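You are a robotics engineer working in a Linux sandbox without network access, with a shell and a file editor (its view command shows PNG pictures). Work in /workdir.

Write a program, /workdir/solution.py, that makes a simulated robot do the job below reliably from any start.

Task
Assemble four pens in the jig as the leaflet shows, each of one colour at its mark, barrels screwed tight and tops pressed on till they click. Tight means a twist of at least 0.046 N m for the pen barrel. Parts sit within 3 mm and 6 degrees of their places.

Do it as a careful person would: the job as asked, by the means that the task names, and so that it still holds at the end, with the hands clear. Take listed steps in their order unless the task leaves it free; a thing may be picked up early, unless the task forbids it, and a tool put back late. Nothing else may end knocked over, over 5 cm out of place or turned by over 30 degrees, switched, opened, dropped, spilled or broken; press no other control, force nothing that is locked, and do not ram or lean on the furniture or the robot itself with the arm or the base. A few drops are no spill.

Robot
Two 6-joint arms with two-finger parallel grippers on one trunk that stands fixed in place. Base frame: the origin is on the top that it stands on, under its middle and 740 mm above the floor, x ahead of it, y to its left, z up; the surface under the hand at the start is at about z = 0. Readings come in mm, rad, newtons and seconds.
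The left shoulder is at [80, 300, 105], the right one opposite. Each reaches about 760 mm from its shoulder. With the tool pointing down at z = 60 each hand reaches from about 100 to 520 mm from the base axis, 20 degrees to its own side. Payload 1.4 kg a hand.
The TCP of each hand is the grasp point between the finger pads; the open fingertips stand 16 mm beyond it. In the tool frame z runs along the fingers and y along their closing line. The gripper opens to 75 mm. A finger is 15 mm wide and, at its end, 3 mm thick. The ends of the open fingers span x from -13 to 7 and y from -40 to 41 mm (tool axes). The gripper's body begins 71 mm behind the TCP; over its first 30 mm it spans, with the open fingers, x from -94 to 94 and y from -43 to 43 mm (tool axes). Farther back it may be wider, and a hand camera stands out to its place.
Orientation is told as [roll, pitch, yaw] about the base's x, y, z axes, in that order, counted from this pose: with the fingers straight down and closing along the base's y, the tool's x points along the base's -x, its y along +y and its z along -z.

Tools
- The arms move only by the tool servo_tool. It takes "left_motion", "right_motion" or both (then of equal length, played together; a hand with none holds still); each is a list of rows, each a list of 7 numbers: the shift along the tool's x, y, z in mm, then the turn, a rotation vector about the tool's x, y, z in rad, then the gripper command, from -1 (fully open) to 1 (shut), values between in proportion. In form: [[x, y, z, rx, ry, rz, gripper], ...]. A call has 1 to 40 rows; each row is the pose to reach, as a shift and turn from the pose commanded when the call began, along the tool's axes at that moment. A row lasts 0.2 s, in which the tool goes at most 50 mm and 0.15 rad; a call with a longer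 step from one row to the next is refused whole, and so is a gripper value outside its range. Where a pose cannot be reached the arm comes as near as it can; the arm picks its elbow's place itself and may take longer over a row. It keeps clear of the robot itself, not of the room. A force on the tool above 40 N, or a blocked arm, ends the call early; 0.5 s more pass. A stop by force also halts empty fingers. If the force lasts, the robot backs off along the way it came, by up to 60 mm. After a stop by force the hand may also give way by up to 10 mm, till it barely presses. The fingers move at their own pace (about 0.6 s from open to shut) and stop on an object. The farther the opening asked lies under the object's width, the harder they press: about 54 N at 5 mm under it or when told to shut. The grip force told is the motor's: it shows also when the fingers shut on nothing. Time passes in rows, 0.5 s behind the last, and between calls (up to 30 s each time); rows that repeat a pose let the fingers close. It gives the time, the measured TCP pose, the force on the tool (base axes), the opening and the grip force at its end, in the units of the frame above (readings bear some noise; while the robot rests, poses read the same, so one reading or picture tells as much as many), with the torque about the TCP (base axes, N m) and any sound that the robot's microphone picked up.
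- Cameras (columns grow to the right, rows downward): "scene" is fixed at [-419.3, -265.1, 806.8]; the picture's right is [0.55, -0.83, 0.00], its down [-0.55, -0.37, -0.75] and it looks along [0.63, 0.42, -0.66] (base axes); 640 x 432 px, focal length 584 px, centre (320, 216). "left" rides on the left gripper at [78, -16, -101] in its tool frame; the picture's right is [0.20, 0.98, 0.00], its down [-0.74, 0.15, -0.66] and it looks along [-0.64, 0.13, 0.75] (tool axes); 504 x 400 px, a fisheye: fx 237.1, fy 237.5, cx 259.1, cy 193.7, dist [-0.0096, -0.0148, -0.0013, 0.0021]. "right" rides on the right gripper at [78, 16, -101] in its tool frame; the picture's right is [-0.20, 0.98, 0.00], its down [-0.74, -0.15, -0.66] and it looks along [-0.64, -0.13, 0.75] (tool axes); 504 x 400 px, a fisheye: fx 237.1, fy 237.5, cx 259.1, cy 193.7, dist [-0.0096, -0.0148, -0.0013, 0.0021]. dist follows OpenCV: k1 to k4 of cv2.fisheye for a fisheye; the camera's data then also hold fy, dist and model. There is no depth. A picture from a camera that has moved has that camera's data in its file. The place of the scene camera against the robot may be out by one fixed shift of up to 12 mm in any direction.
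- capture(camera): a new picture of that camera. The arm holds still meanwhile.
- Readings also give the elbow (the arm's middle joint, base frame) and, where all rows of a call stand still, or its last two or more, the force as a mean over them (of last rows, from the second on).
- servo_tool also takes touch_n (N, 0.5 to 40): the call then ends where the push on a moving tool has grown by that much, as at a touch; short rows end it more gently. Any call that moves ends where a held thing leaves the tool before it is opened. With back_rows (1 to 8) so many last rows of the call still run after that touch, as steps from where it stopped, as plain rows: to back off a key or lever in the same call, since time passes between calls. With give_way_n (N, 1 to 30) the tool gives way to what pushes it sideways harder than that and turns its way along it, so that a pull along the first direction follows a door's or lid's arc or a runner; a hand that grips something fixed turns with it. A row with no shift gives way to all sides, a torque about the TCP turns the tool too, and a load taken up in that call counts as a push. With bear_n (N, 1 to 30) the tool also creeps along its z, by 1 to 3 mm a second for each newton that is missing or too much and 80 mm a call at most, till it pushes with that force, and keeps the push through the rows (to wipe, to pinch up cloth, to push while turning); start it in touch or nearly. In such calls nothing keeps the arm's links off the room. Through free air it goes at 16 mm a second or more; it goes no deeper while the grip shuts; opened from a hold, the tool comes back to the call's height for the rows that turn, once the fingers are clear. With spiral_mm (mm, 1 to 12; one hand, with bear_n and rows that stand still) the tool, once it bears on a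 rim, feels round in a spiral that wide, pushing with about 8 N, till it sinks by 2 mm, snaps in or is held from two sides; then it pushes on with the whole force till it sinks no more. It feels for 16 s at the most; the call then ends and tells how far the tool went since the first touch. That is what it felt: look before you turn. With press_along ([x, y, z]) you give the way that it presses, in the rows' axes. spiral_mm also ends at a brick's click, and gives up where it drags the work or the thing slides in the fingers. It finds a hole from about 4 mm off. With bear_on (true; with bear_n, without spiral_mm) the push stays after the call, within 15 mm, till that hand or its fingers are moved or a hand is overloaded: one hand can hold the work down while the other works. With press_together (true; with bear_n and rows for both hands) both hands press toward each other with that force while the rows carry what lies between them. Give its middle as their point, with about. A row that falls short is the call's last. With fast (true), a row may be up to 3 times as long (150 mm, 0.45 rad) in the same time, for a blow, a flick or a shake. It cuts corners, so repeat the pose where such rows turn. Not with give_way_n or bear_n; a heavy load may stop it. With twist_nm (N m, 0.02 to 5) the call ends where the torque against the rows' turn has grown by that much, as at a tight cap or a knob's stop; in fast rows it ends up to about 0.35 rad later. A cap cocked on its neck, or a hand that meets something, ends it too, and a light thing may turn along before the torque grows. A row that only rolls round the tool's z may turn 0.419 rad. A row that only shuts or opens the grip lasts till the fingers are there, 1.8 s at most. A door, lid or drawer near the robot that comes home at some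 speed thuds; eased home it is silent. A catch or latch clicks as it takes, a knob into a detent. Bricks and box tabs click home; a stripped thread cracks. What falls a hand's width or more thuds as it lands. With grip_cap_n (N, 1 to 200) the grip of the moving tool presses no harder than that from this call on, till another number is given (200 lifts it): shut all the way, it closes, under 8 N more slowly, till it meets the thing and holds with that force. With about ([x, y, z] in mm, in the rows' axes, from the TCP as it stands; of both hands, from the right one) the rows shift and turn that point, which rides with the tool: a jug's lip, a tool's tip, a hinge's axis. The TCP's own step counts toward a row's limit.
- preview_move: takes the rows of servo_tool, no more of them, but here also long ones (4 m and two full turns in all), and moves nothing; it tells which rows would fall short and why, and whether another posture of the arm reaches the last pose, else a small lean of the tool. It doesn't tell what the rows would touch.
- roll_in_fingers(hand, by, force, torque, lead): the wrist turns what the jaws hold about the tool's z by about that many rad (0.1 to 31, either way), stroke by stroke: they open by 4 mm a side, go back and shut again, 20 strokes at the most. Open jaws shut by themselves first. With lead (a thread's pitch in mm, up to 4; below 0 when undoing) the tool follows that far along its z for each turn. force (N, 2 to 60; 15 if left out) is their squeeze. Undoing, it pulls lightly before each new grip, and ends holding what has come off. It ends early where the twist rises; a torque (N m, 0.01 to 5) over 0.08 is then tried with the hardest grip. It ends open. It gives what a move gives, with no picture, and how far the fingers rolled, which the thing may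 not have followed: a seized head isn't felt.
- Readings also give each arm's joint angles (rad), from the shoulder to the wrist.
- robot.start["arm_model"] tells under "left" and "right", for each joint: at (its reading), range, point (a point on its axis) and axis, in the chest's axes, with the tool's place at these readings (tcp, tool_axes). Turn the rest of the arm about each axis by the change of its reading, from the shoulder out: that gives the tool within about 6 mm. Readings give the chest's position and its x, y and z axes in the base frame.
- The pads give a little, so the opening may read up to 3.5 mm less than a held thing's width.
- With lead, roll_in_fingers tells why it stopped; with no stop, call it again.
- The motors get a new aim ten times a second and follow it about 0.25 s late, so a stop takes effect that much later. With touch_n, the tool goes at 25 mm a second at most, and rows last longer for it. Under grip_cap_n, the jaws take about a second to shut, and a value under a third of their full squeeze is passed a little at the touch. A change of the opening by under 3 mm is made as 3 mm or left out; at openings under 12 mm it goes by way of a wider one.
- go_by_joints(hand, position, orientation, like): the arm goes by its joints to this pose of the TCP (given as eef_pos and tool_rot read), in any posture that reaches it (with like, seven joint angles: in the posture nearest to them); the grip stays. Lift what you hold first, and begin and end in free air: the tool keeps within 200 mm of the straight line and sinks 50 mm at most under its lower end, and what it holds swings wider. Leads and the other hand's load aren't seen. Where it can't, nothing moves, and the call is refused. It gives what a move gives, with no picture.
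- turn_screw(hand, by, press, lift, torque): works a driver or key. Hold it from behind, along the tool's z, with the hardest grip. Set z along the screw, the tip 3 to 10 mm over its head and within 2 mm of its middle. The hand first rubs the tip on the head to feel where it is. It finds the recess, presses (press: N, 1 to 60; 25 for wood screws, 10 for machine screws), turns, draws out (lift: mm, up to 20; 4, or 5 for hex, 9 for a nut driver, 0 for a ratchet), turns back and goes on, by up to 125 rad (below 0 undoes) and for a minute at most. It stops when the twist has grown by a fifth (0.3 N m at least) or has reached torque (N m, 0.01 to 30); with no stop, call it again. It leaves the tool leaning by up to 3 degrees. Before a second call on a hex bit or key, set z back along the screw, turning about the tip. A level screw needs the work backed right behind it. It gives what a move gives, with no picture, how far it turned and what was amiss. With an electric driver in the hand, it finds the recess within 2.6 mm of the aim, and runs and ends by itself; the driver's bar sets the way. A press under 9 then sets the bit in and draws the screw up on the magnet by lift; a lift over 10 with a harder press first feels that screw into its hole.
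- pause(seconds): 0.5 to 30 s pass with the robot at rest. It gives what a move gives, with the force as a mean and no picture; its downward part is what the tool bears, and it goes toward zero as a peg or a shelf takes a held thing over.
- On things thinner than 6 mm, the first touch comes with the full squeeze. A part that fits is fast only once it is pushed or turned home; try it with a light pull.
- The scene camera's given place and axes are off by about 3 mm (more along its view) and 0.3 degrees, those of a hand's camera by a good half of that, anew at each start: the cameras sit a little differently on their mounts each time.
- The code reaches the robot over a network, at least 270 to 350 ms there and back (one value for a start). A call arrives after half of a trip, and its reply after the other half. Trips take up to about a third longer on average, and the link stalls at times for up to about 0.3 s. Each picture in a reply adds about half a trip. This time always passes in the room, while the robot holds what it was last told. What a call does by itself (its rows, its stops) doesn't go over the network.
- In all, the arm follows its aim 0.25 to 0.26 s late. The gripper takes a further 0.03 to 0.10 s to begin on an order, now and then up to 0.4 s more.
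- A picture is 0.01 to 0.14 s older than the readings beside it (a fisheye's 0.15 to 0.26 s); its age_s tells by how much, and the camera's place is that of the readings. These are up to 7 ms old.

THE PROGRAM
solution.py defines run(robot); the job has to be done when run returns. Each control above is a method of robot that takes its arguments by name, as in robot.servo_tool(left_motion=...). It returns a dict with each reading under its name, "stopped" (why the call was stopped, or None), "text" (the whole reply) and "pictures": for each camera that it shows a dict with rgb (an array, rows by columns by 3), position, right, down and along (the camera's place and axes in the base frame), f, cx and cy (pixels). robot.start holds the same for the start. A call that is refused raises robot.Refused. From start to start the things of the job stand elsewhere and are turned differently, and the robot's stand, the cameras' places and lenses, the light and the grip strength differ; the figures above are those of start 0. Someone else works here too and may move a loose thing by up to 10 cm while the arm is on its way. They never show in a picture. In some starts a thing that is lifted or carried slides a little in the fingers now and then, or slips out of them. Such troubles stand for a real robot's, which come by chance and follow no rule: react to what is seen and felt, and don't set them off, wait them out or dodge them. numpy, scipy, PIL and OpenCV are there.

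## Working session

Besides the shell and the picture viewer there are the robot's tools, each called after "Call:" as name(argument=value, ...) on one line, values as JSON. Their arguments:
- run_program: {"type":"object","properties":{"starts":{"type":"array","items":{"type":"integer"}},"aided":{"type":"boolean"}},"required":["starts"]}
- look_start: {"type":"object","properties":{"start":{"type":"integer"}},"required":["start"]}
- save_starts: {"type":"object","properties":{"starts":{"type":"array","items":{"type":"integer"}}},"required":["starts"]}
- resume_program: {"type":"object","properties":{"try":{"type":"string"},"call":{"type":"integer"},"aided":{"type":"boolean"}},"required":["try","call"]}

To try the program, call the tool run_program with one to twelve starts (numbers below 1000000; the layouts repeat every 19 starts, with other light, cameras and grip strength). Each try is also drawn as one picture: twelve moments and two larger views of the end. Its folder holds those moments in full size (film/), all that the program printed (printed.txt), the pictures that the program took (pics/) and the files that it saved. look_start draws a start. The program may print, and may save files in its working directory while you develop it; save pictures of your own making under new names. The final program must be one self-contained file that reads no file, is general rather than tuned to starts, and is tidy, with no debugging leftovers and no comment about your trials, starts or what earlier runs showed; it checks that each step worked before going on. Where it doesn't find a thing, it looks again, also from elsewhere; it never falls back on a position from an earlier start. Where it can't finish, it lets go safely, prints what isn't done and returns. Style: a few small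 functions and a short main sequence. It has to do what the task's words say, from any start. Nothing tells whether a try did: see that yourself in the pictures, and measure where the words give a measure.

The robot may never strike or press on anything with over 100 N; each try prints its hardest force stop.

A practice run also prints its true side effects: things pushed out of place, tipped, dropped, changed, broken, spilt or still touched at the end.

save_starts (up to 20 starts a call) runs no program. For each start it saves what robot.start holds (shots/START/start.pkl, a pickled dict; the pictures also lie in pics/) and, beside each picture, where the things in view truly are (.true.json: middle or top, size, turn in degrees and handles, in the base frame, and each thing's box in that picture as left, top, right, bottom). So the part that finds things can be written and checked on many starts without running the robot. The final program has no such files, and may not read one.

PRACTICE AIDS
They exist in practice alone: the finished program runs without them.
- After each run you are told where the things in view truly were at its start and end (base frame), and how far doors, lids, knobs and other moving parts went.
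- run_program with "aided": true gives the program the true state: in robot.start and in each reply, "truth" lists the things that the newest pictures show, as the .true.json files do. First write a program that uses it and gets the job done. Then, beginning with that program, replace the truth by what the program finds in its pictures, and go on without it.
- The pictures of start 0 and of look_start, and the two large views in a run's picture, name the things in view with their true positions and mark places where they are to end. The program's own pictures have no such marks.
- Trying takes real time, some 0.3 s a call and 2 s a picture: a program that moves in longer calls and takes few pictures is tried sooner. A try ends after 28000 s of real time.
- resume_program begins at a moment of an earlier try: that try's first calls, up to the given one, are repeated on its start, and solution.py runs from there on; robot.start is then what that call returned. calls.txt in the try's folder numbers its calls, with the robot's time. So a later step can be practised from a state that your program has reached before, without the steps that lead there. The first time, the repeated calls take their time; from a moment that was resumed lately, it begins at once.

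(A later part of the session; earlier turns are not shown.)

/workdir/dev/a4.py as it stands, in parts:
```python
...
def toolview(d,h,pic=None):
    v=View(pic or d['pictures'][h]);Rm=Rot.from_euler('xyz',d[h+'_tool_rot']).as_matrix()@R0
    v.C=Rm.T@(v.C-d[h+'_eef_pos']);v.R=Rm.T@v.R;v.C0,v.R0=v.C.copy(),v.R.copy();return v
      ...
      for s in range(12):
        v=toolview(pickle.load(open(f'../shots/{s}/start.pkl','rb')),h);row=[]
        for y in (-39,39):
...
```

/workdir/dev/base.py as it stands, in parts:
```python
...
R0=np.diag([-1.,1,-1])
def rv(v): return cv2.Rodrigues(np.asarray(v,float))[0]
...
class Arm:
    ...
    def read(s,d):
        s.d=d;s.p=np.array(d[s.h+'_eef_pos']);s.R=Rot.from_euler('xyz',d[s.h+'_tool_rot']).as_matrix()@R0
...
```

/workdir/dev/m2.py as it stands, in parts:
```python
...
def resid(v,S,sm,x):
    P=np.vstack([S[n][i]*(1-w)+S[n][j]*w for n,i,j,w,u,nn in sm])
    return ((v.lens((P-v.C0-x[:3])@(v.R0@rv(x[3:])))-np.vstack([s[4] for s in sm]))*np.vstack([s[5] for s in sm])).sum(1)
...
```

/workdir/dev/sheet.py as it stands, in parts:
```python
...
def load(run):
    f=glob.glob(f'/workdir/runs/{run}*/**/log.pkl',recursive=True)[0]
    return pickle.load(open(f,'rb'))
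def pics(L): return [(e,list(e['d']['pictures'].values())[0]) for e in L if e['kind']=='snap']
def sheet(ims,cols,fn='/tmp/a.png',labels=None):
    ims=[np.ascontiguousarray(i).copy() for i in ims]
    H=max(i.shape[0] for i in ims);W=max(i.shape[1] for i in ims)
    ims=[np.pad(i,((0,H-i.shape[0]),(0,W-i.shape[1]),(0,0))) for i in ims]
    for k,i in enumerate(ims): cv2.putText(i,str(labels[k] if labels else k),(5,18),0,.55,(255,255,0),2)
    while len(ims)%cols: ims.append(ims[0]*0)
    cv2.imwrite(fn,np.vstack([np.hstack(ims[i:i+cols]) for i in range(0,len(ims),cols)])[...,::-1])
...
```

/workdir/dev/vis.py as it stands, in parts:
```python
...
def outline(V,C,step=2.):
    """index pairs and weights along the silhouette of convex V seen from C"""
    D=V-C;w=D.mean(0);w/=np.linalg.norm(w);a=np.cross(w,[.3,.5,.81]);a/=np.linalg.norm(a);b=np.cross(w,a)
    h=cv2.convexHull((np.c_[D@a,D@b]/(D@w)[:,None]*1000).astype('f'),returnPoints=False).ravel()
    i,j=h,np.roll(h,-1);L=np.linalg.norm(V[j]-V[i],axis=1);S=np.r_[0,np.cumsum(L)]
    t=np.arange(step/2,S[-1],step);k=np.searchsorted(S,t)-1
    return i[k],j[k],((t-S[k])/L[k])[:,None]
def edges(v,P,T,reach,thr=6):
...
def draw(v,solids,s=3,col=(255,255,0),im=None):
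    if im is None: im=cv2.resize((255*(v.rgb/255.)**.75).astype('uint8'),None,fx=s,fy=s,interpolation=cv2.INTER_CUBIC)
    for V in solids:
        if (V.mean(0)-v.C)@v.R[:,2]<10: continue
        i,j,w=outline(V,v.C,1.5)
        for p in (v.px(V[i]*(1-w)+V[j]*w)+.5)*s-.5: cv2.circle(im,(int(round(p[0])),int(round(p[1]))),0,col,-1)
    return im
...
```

View /tmp/a.png

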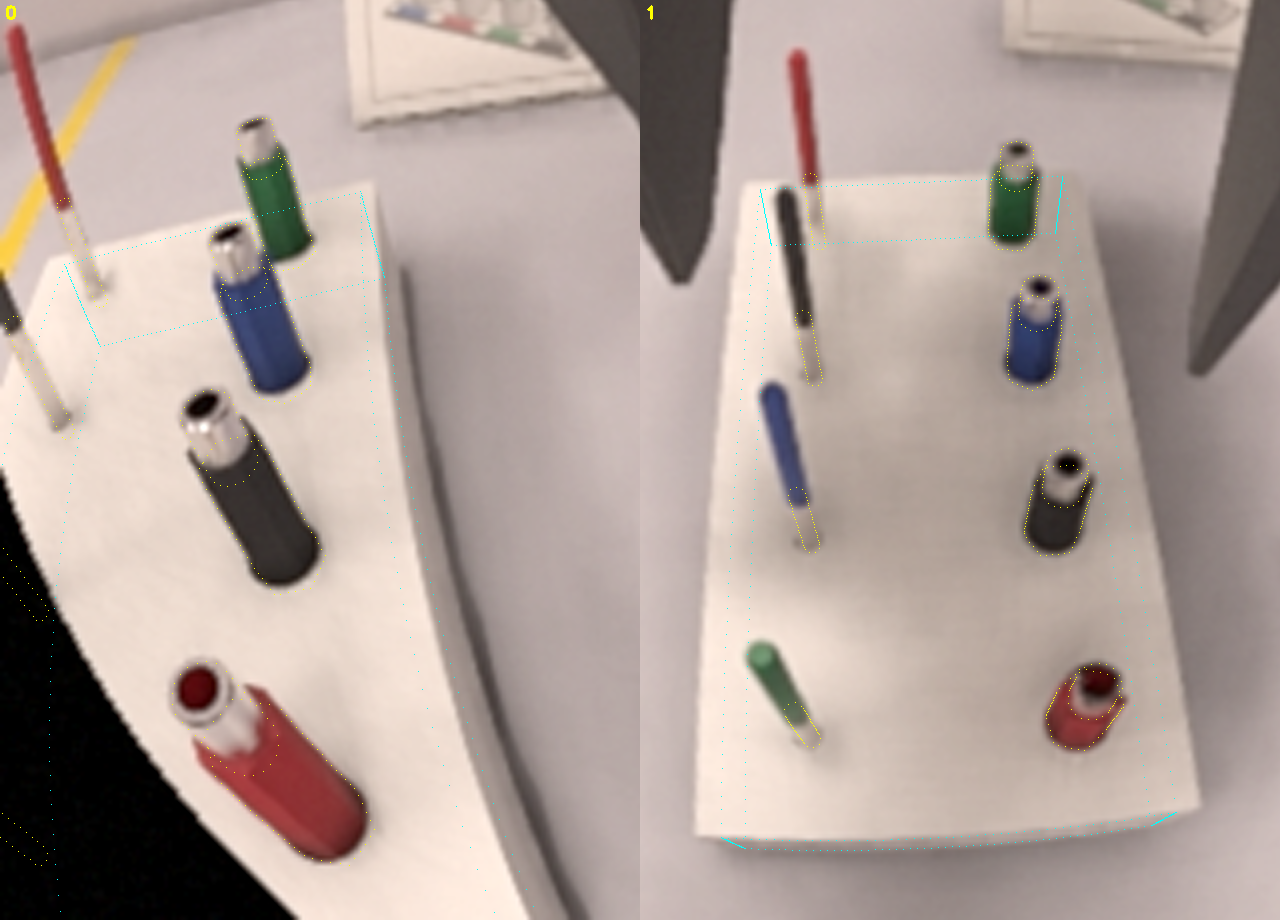

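View /tmp/b.png

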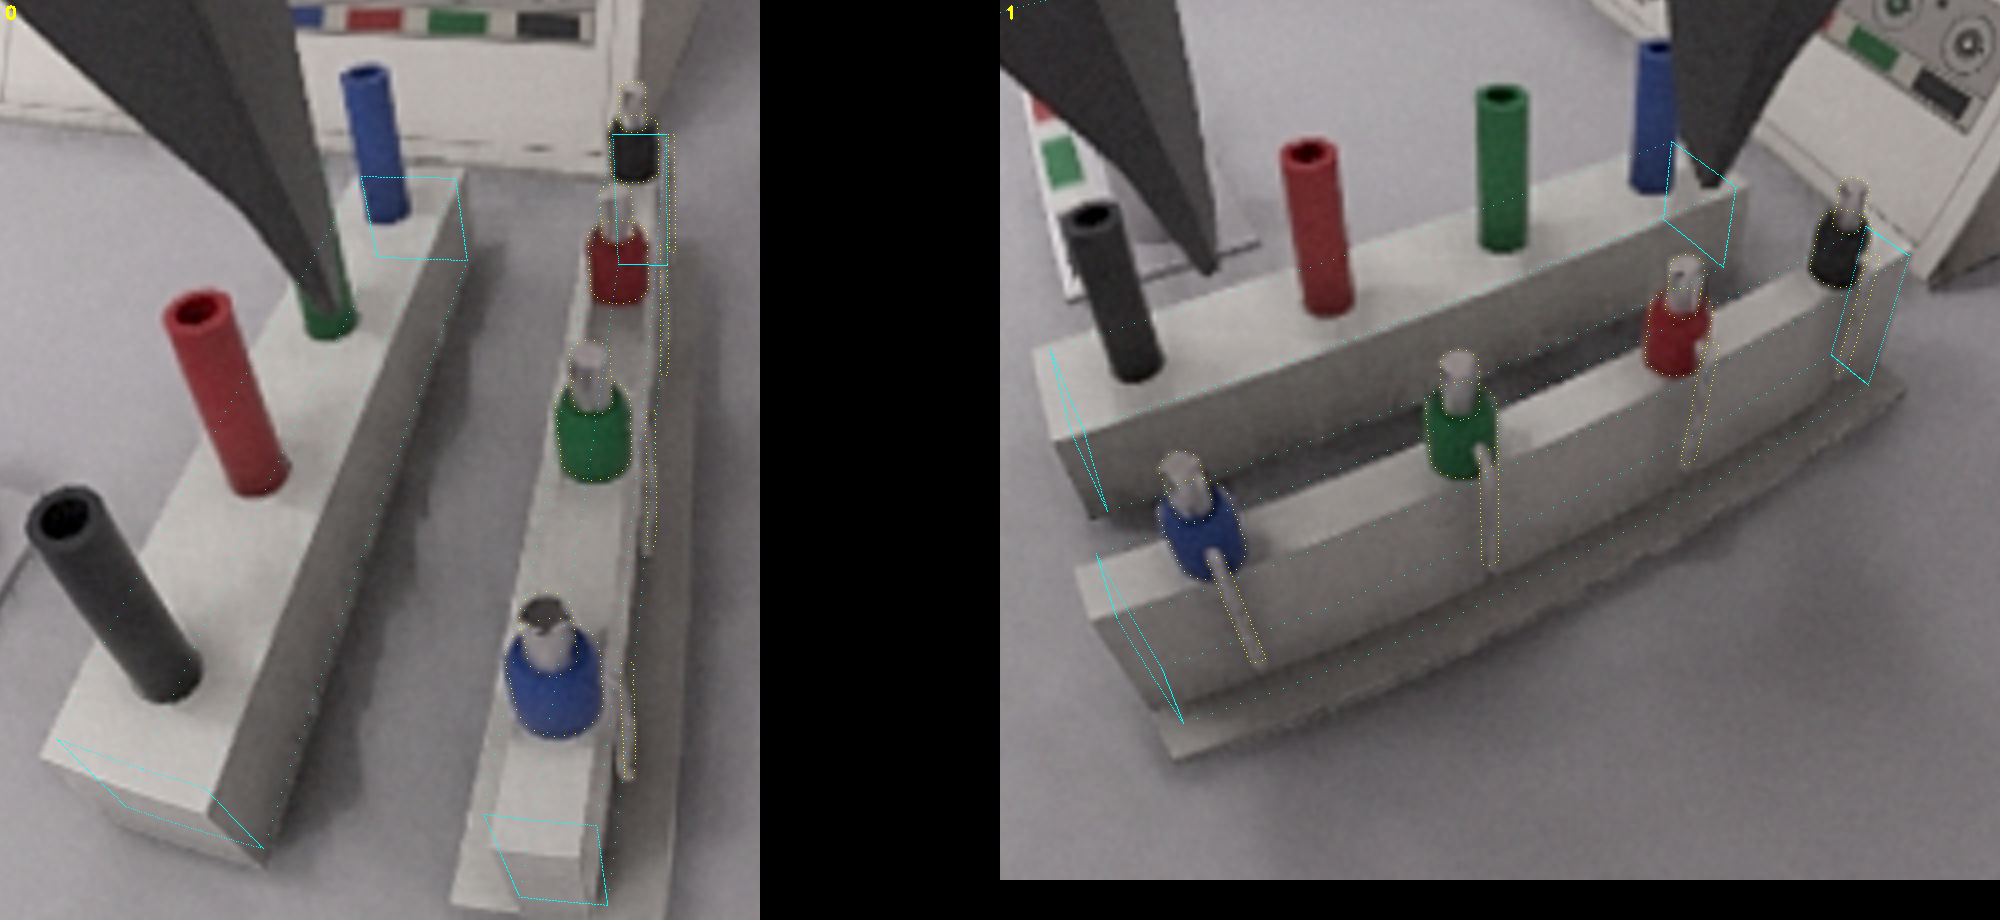

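```bash
cd /workdir/dev; cat > a6.py <<'E'
from a4 import *
F=dict(xn=7,zt=16,yt=2.5,xt=0,z1=-11,y1=6.5,x1=-20,z2=-50,y2=22,x2=-40,z3=-64,y3=23,xn2=8,y0=0,yf1=5,yf2=15)
def fingers(f,w):
    S=[]
    def ring(xn,xf,y,yf,z): return [[xn,f['y0'],z],[xn,y,z],[xf,f['y0'],z],[xf,yf,z]]
    r0,r1,r2=ring(f['xn'],f['xt'],f['yt'],f['yt']*.8,f['zt']),ring(f['xn'],f['x1'],f['y1'],f['yf1'],f['z1']),ring(f['xn2'],f['x2'],f['y2'],f['yf2'],f['z2'])
    for sg in (1,-1):
        for V in (r0+r1,r1+r2): S.append((np.array(V,float)+[0,w/2,0])*[1,sg,1])
    return S
def samp(v,S,reach):
    out=[]
    for n,V in enumerate(S):
        i,j,w=outline(V,v.C,1.);P=V[i]*(1-w)+V[j]*w
        u,nn,ok=edges(v,P,V[j]-V[i],reach,4)
        ok&=((i<4)!=(j<4))|((n%2==0)&(i<4)&(j<4))
        if ok.sum()>3: out.append((n,i[ok],j[ok],w[ok],u[ok],nn[ok]))
    return out
V=[toolview(pickle.load(open(f'../shots/{s}/start.pkl','rb')),h) for s in range(19) for h in ('left','right')];W=[75]*38;grp=list(range(38))
L=load('004');P=pics(L);d=[e for e in L if e['kind']=='go'][-1]['d']
for k,w in ((-6,75),(-5,56.25),(-4,37.5),(-3,26.25),(-2,15)): V.append(toolview(d,'left',P[k][1]));W.append(w);grp.append(38)
X=np.zeros((39,6));free=[k for k in F if k not in('zt','z2','z3','y3','y0','yf1','yf2')];sig=np.array([1,1,1,.002,.002,.002])
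F0=dict(F)
for reach in (7,6,4,3,2,2):
    for v,w,g in zip(V,W,grp):
        v.C,v.R=v.C0+X[g,:3],v.R0@rv(X[g,3:]);v.sm=samp(v,fingers(F,w),reach)
    def f(x):
        Fx={**F,**dict(zip(free,x))};y=x[len(free):].reshape(-1,6)
        return np.concatenate([resid(v,fingers(Fx,w),v.sm,y[g]) for v,w,g in zip(V,W,grp)]+[(y/sig).ravel()*.3,(x[:len(free)]-[F0[k] for k in free])/20,y[:38].mean(0)/sig*30])
    r=least_squares(f,np.r_[[F[k] for k in free],X.ravel()],x_scale='jac',loss='cauchy',f_scale=reach/4,max_nfev=6)
    F.update(zip(free,r.x));X=r.x[len(free):].reshape(-1,6);print({k:round(float(x),1) for k,x in F.items()},np.median(np.abs(r.fun)))
print(X[:38].std(0),X[[0,38]].round(3))
sheet([draw(V[k],fingers(F,W[k]),3)[::-1,::-1][200:850,250:1250] for k in (1,6,38,42)],2)
E
time python3 a6.py
```

```text
{'xn': 7.1, 'zt': 16.0, 'yt': 2.5, 'xt': -1.1, 'z1': -10.3, 'y1': 6.6, 'x1': -22.3, 'z2': -50.0, 'y2': 22.1, 'x2': -43.2, 'z3': -64.0, 'y3': 23.0, 'xn2': 8.1, 'y0': 0.0, 'yf1': 5.0, 'yf2': 15.0} 0.7832149990213915
{'xn': 7.2, 'zt': 16.0, 'yt': 2.4, 'xt': -4.4, 'z1': -9.9, 'y1': 6.8, 'x1': -25.4, 'z2': -50.0, 'y2': 22.0, 'x2': -48.9, 'z3': -64.0, 'y3': 23.0, 'xn2': 8.4, 'y0': 0.0, 'yf1': 5.0, 'yf2': 15.0} 0.35059073136564195
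{'xn': 7.4, 'zt': 16.0, 'yt': 2.0, 'xt': -5.3, 'z1': -10.9, 'y1': 6.8, 'x1': -26.4, 'z2': -50.0, 'y2': 21.2, 'x2': -48.6, 'z3': -64.0, 'y3': 23.0, 'xn2': 8.9, 'y0': 0.0, 'yf1': 5.0, 'yf2': 15.0} 0.29526558746742615
{'xn': 7.4, 'zt': 16.0, 'yt': 2.0, 'xt': -5.3, 'z1': -10.9, 'y1': 6.8, 'x1': -26.4, 'z2': -50.0, 'y2': 21.2, 'x2': -48.5, 'z3': -64.0, 'y3': 23.0, 'xn2': 8.9, 'y0': 0.0, 'yf1': 5.0, 'yf2': 15.0} 0.28968167300582837
{'xn': 7.6, 'zt': 16.0, 'yt': 1.7, 'xt': -5.5, 'z1': -12.1, 'y1': 6.7, 'x1': -27.1, 'z2': -50.0, 'y2': 20.3, 'x2': -46.5, 'z3': -64.0, 'y3': 23.0, 'xn2': 9.5, 'y0': 0.0, 'yf1': 5.0, 'yf2': 15.0} 0.2008961397575865
{'xn': 8.3, 'zt': 16.0, 'yt': 1.3, 'xt': -5.3, 'z1': -13.1, 'y1': 6.4, 'x1': -27.2, 'z2': -50.0, 'y2': 18.4, 'x2': -49.0, 'z3': -64.0, 'y3': 23.0, 'xn2': 11.1, 'y0': 0.0, 'yf1': 5.0, 'yf2': 15.0} 0.1909743249059268
[ 24.08847265  61.88211588 948.19281623   2.90763566   0.00999681   2.11145284] [[-0.535 -0.782  0.54   0.003  0.002 -0.008]
 [-3.771  1.31  -2.012  0.029 -0.009 -0.004]]
real	0m35.314s
user	0m40.918s
sys	0m0.747s
```

View /tmp/a.png

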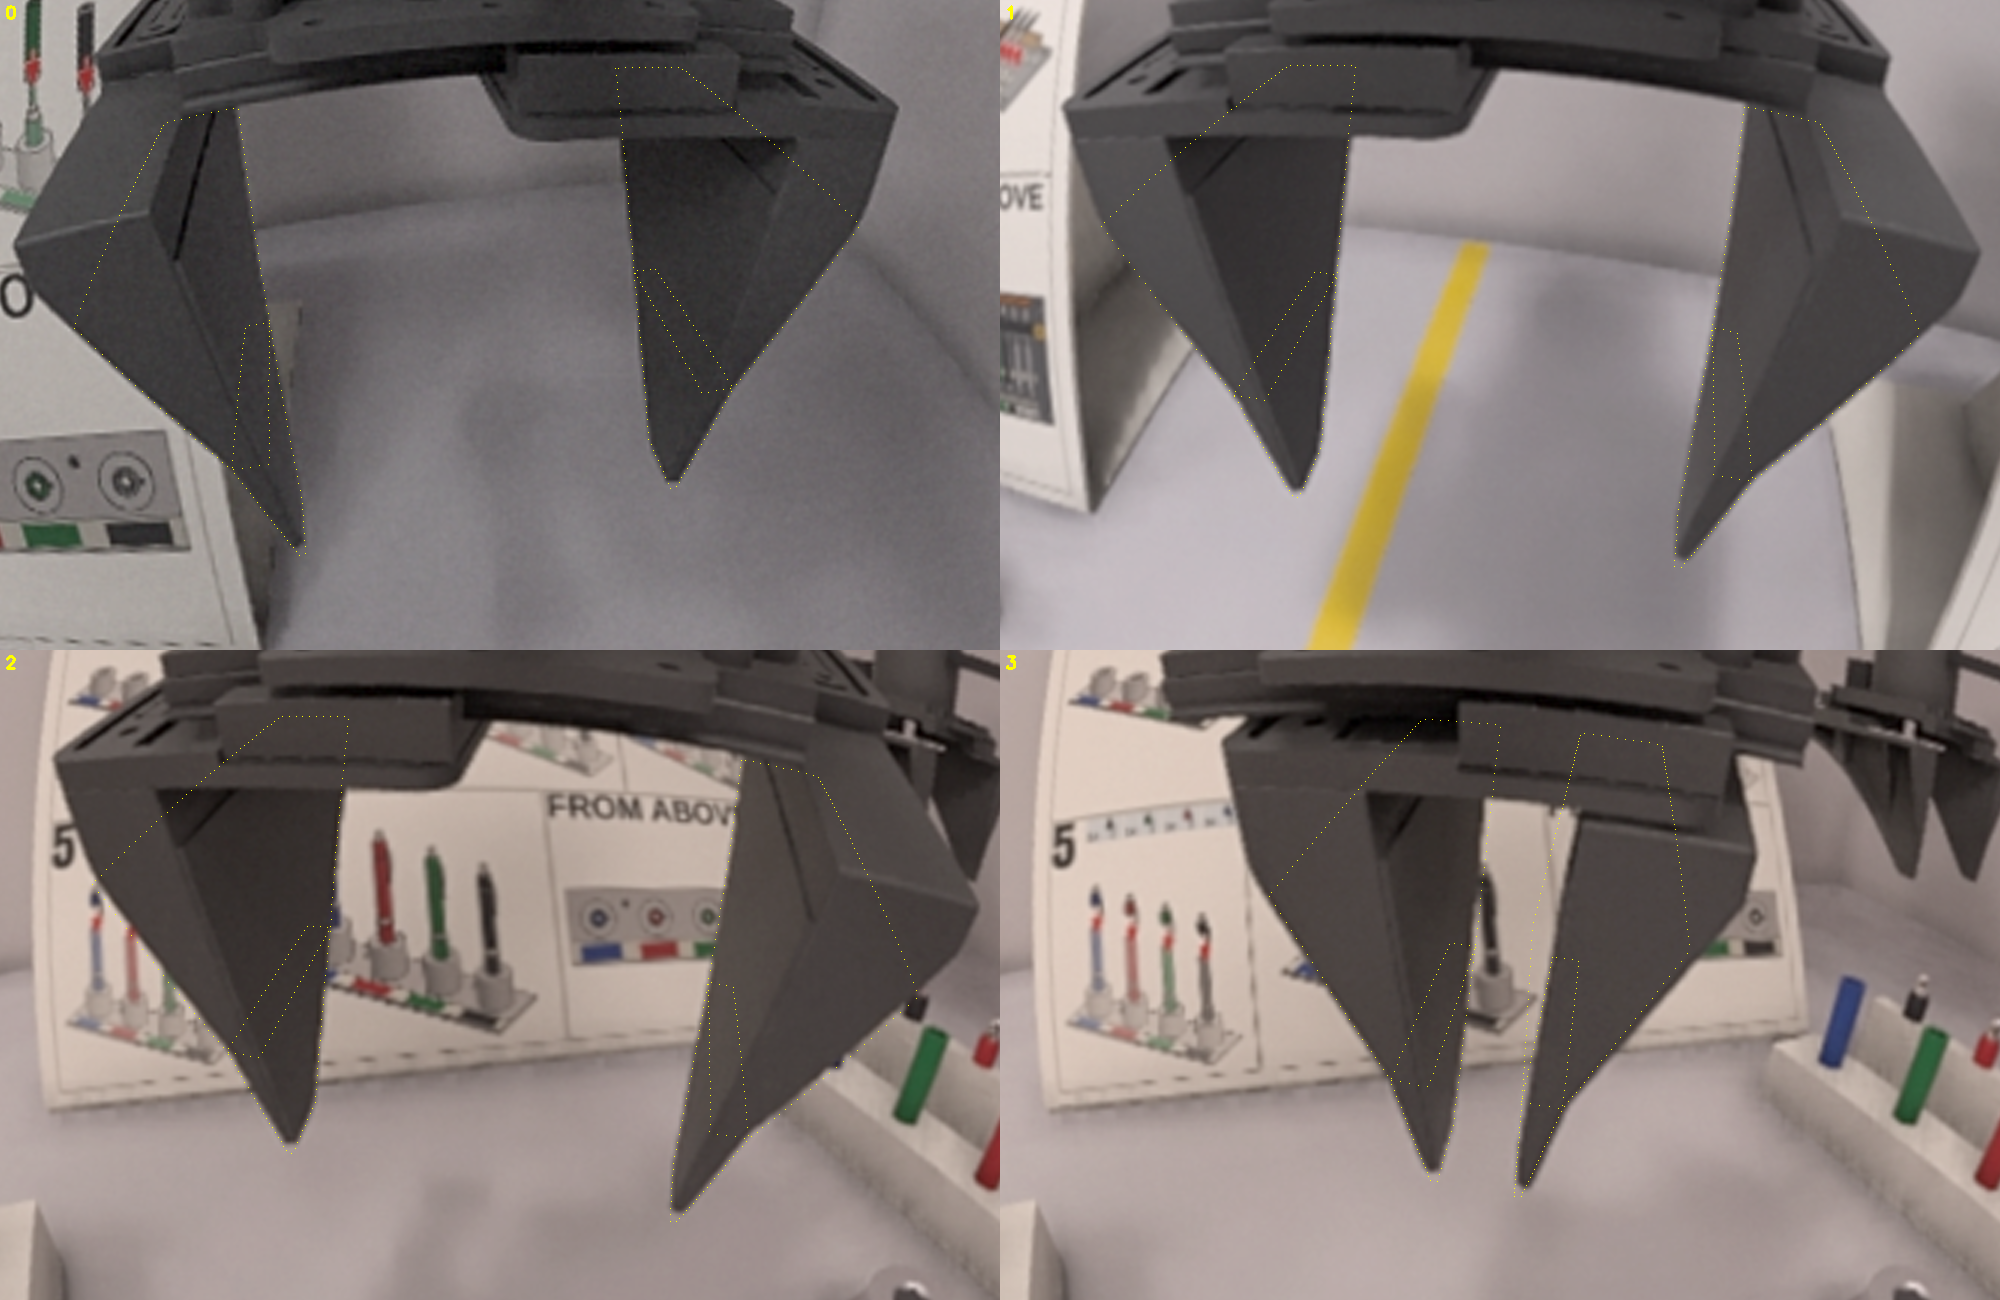

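```bash
cd /workdir/dev; python3 - <<'E'
s=open('a6.py').read()
s=s.replace("y0=0,yf1=5,yf2=15)","y0=0,i1=.8,i2=3,f1=.8,f2=3,xn1=7,yf1=5,yf2=15)").replace("xt=0,","xt=-5,").replace("x1=-20,z2=-50","x1=-25,z2=-52").replace("x2=-40","x2=-48")
s=s.replace("def ring(xn,xf,y,yf,z): return [[xn,f['y0'],z],[xn,y,z],[xf,f['y0'],z],[xf,yf,z]]","def ring(xn,xf,y,yf,z,i,j): return [[xn,i,z],[xn,y,z],[xf,j,z],[xf,yf,z]]")
s=s.replace("f['zt']),ring(f['xn'],","f['zt'],f['y0'],f['y0']),ring(f['xn1'],").replace("f['z1']),","f['z1'],f['i1'],f['f1']),").replace("f['z2'])\n","f['z2'],f['i2'],f['f2'])\n")
s=s.replace("('zt','z2','z3','y3','y0','yf1','yf2')","('z2','z3','y3','yf1','yf2')")
s=s.replace("return np.concatenate([resid(v,fingers(Fx,w),v.sm,y[g]) for v,w,g in zip(V,W,grp)]+[","return np.concatenate([rob(resid(v,fingers(Fx,w),v.sm,y[g]),reach/5)*(3 if g==38 else 1) for v,w,g in zip(V,W,grp)]+[")
s=s.replace("(y/sig).ravel()*.3","(y/sig).ravel()").replace("/20,y","/3,y").replace(",loss='cauchy',f_scale=reach/4","")
s=s.replace("F0=dict(F)","F0=dict(F);rob=lambda r,c:np.sign(r)*c*np.sqrt(np.log1p((r/c)**2))")
open('a6.py','w').write(s)
E
time python3 a6.py
```

```text
{'xn': 6.2, 'zt': 16.2, 'yt': 2.8, 'xt': -5.7, 'z1': -10.1, 'y1': 7.5, 'x1': -28.9, 'z2': -52.0, 'y2': 24.8, 'x2': -64.5, 'z3': -64.0, 'y3': 23.0, 'xn2': 6.3, 'y0': 0.0, 'i1': 0.7, 'i2': 3.4, 'f1': 0.8, 'f2': 3.6, 'xn1': 6.3, 'yf1': 5.0, 'yf2': 15.0} 0.21548094380339444
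{'xn': 6.4, 'zt': 15.6, 'yt': 2.8, 'xt': -5.5, 'z1': -11.0, 'y1': 7.5, 'x1': -29.4, 'z2': -52.0, 'y2': 24.7, 'x2': -66.5, 'z3': -64.0, 'y3': 23.0, 'xn2': 6.3, 'y0': 0.0, 'i1': 0.7, 'i2': 3.3, 'f1': 0.9, 'f2': 3.7, 'xn1': 6.6, 'yf1': 5.0, 'yf2': 15.0} 0.14237273757560714
{'xn': 6.3, 'zt': 15.6, 'yt': 2.8, 'xt': -5.7, 'z1': -11.0, 'y1': 7.5, 'x1': -29.5, 'z2': -52.0, 'y2': 24.6, 'x2': -66.7, 'z3': -64.0, 'y3': 23.0, 'xn2': 6.3, 'y0': 0.0, 'i1': 0.8, 'i2': 3.3, 'f1': 0.9, 'f2': 3.7, 'xn1': 6.4, 'yf1': 5.0, 'yf2': 15.0} 0.1265199479972377
{'xn': 6.3, 'zt': 15.5, 'yt': 2.8, 'xt': -5.7, 'z1': -11.1, 'y1': 7.5, 'x1': -29.4, 'z2': -52.0, 'y2': 24.5, 'x2': -66.6, 'z3': -64.0, 'y3': 23.0, 'xn2': 6.3, 'y0': 0.0, 'i1': 0.8, 'i2': 3.3, 'f1': 0.9, 'f2': 3.7, 'xn1': 6.4, 'yf1': 5.0, 'yf2': 15.0} 0.12378883380240793
{'xn': 6.2, 'zt': 15.6, 'yt': 2.8, 'xt': -5.8, 'z1': -11.1, 'y1': 7.5, 'x1': -29.5, 'z2': -52.0, 'y2': 24.5, 'x2': -66.6, 'z3': -64.0, 'y3': 23.0, 'xn2': 6.3, 'y0': 0.0, 'i1': 0.8, 'i2': 3.3, 'f1': 0.9, 'f2': 3.6, 'xn1': 6.3, 'yf1': 5.0, 'yf2': 15.0} 0.12038466461351054
{'xn': 6.2, 'zt': 15.5, 'yt': 2.8, 'xt': -5.8, 'z1': -11.2, 'y1': 7.5, 'x1': -29.4, 'z2': -52.0, 'y2': 24.4, 'x2': -66.5, 'z3': -64.0, 'y3': 23.0, 'xn2': 6.4, 'y0': 0.0, 'i1': 0.8, 'i2': 3.3, 'f1': 0.9, 'f2': 3.6, 'xn1': 6.3, 'yf1': 5.0, 'yf2': 15.0} 0.11902515954415137
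[1.84300912 1.56136227 1.61699314 0.00079294 0.0009742  0.00137552] [[-0.32  -0.802  0.236 -0.001 -0.     0.001]
 [-1.39  -0.807 -0.007  0.002  0.001  0.001]]
real	0m59.473s
user	1m9.973s
sys	0m0.675s
```

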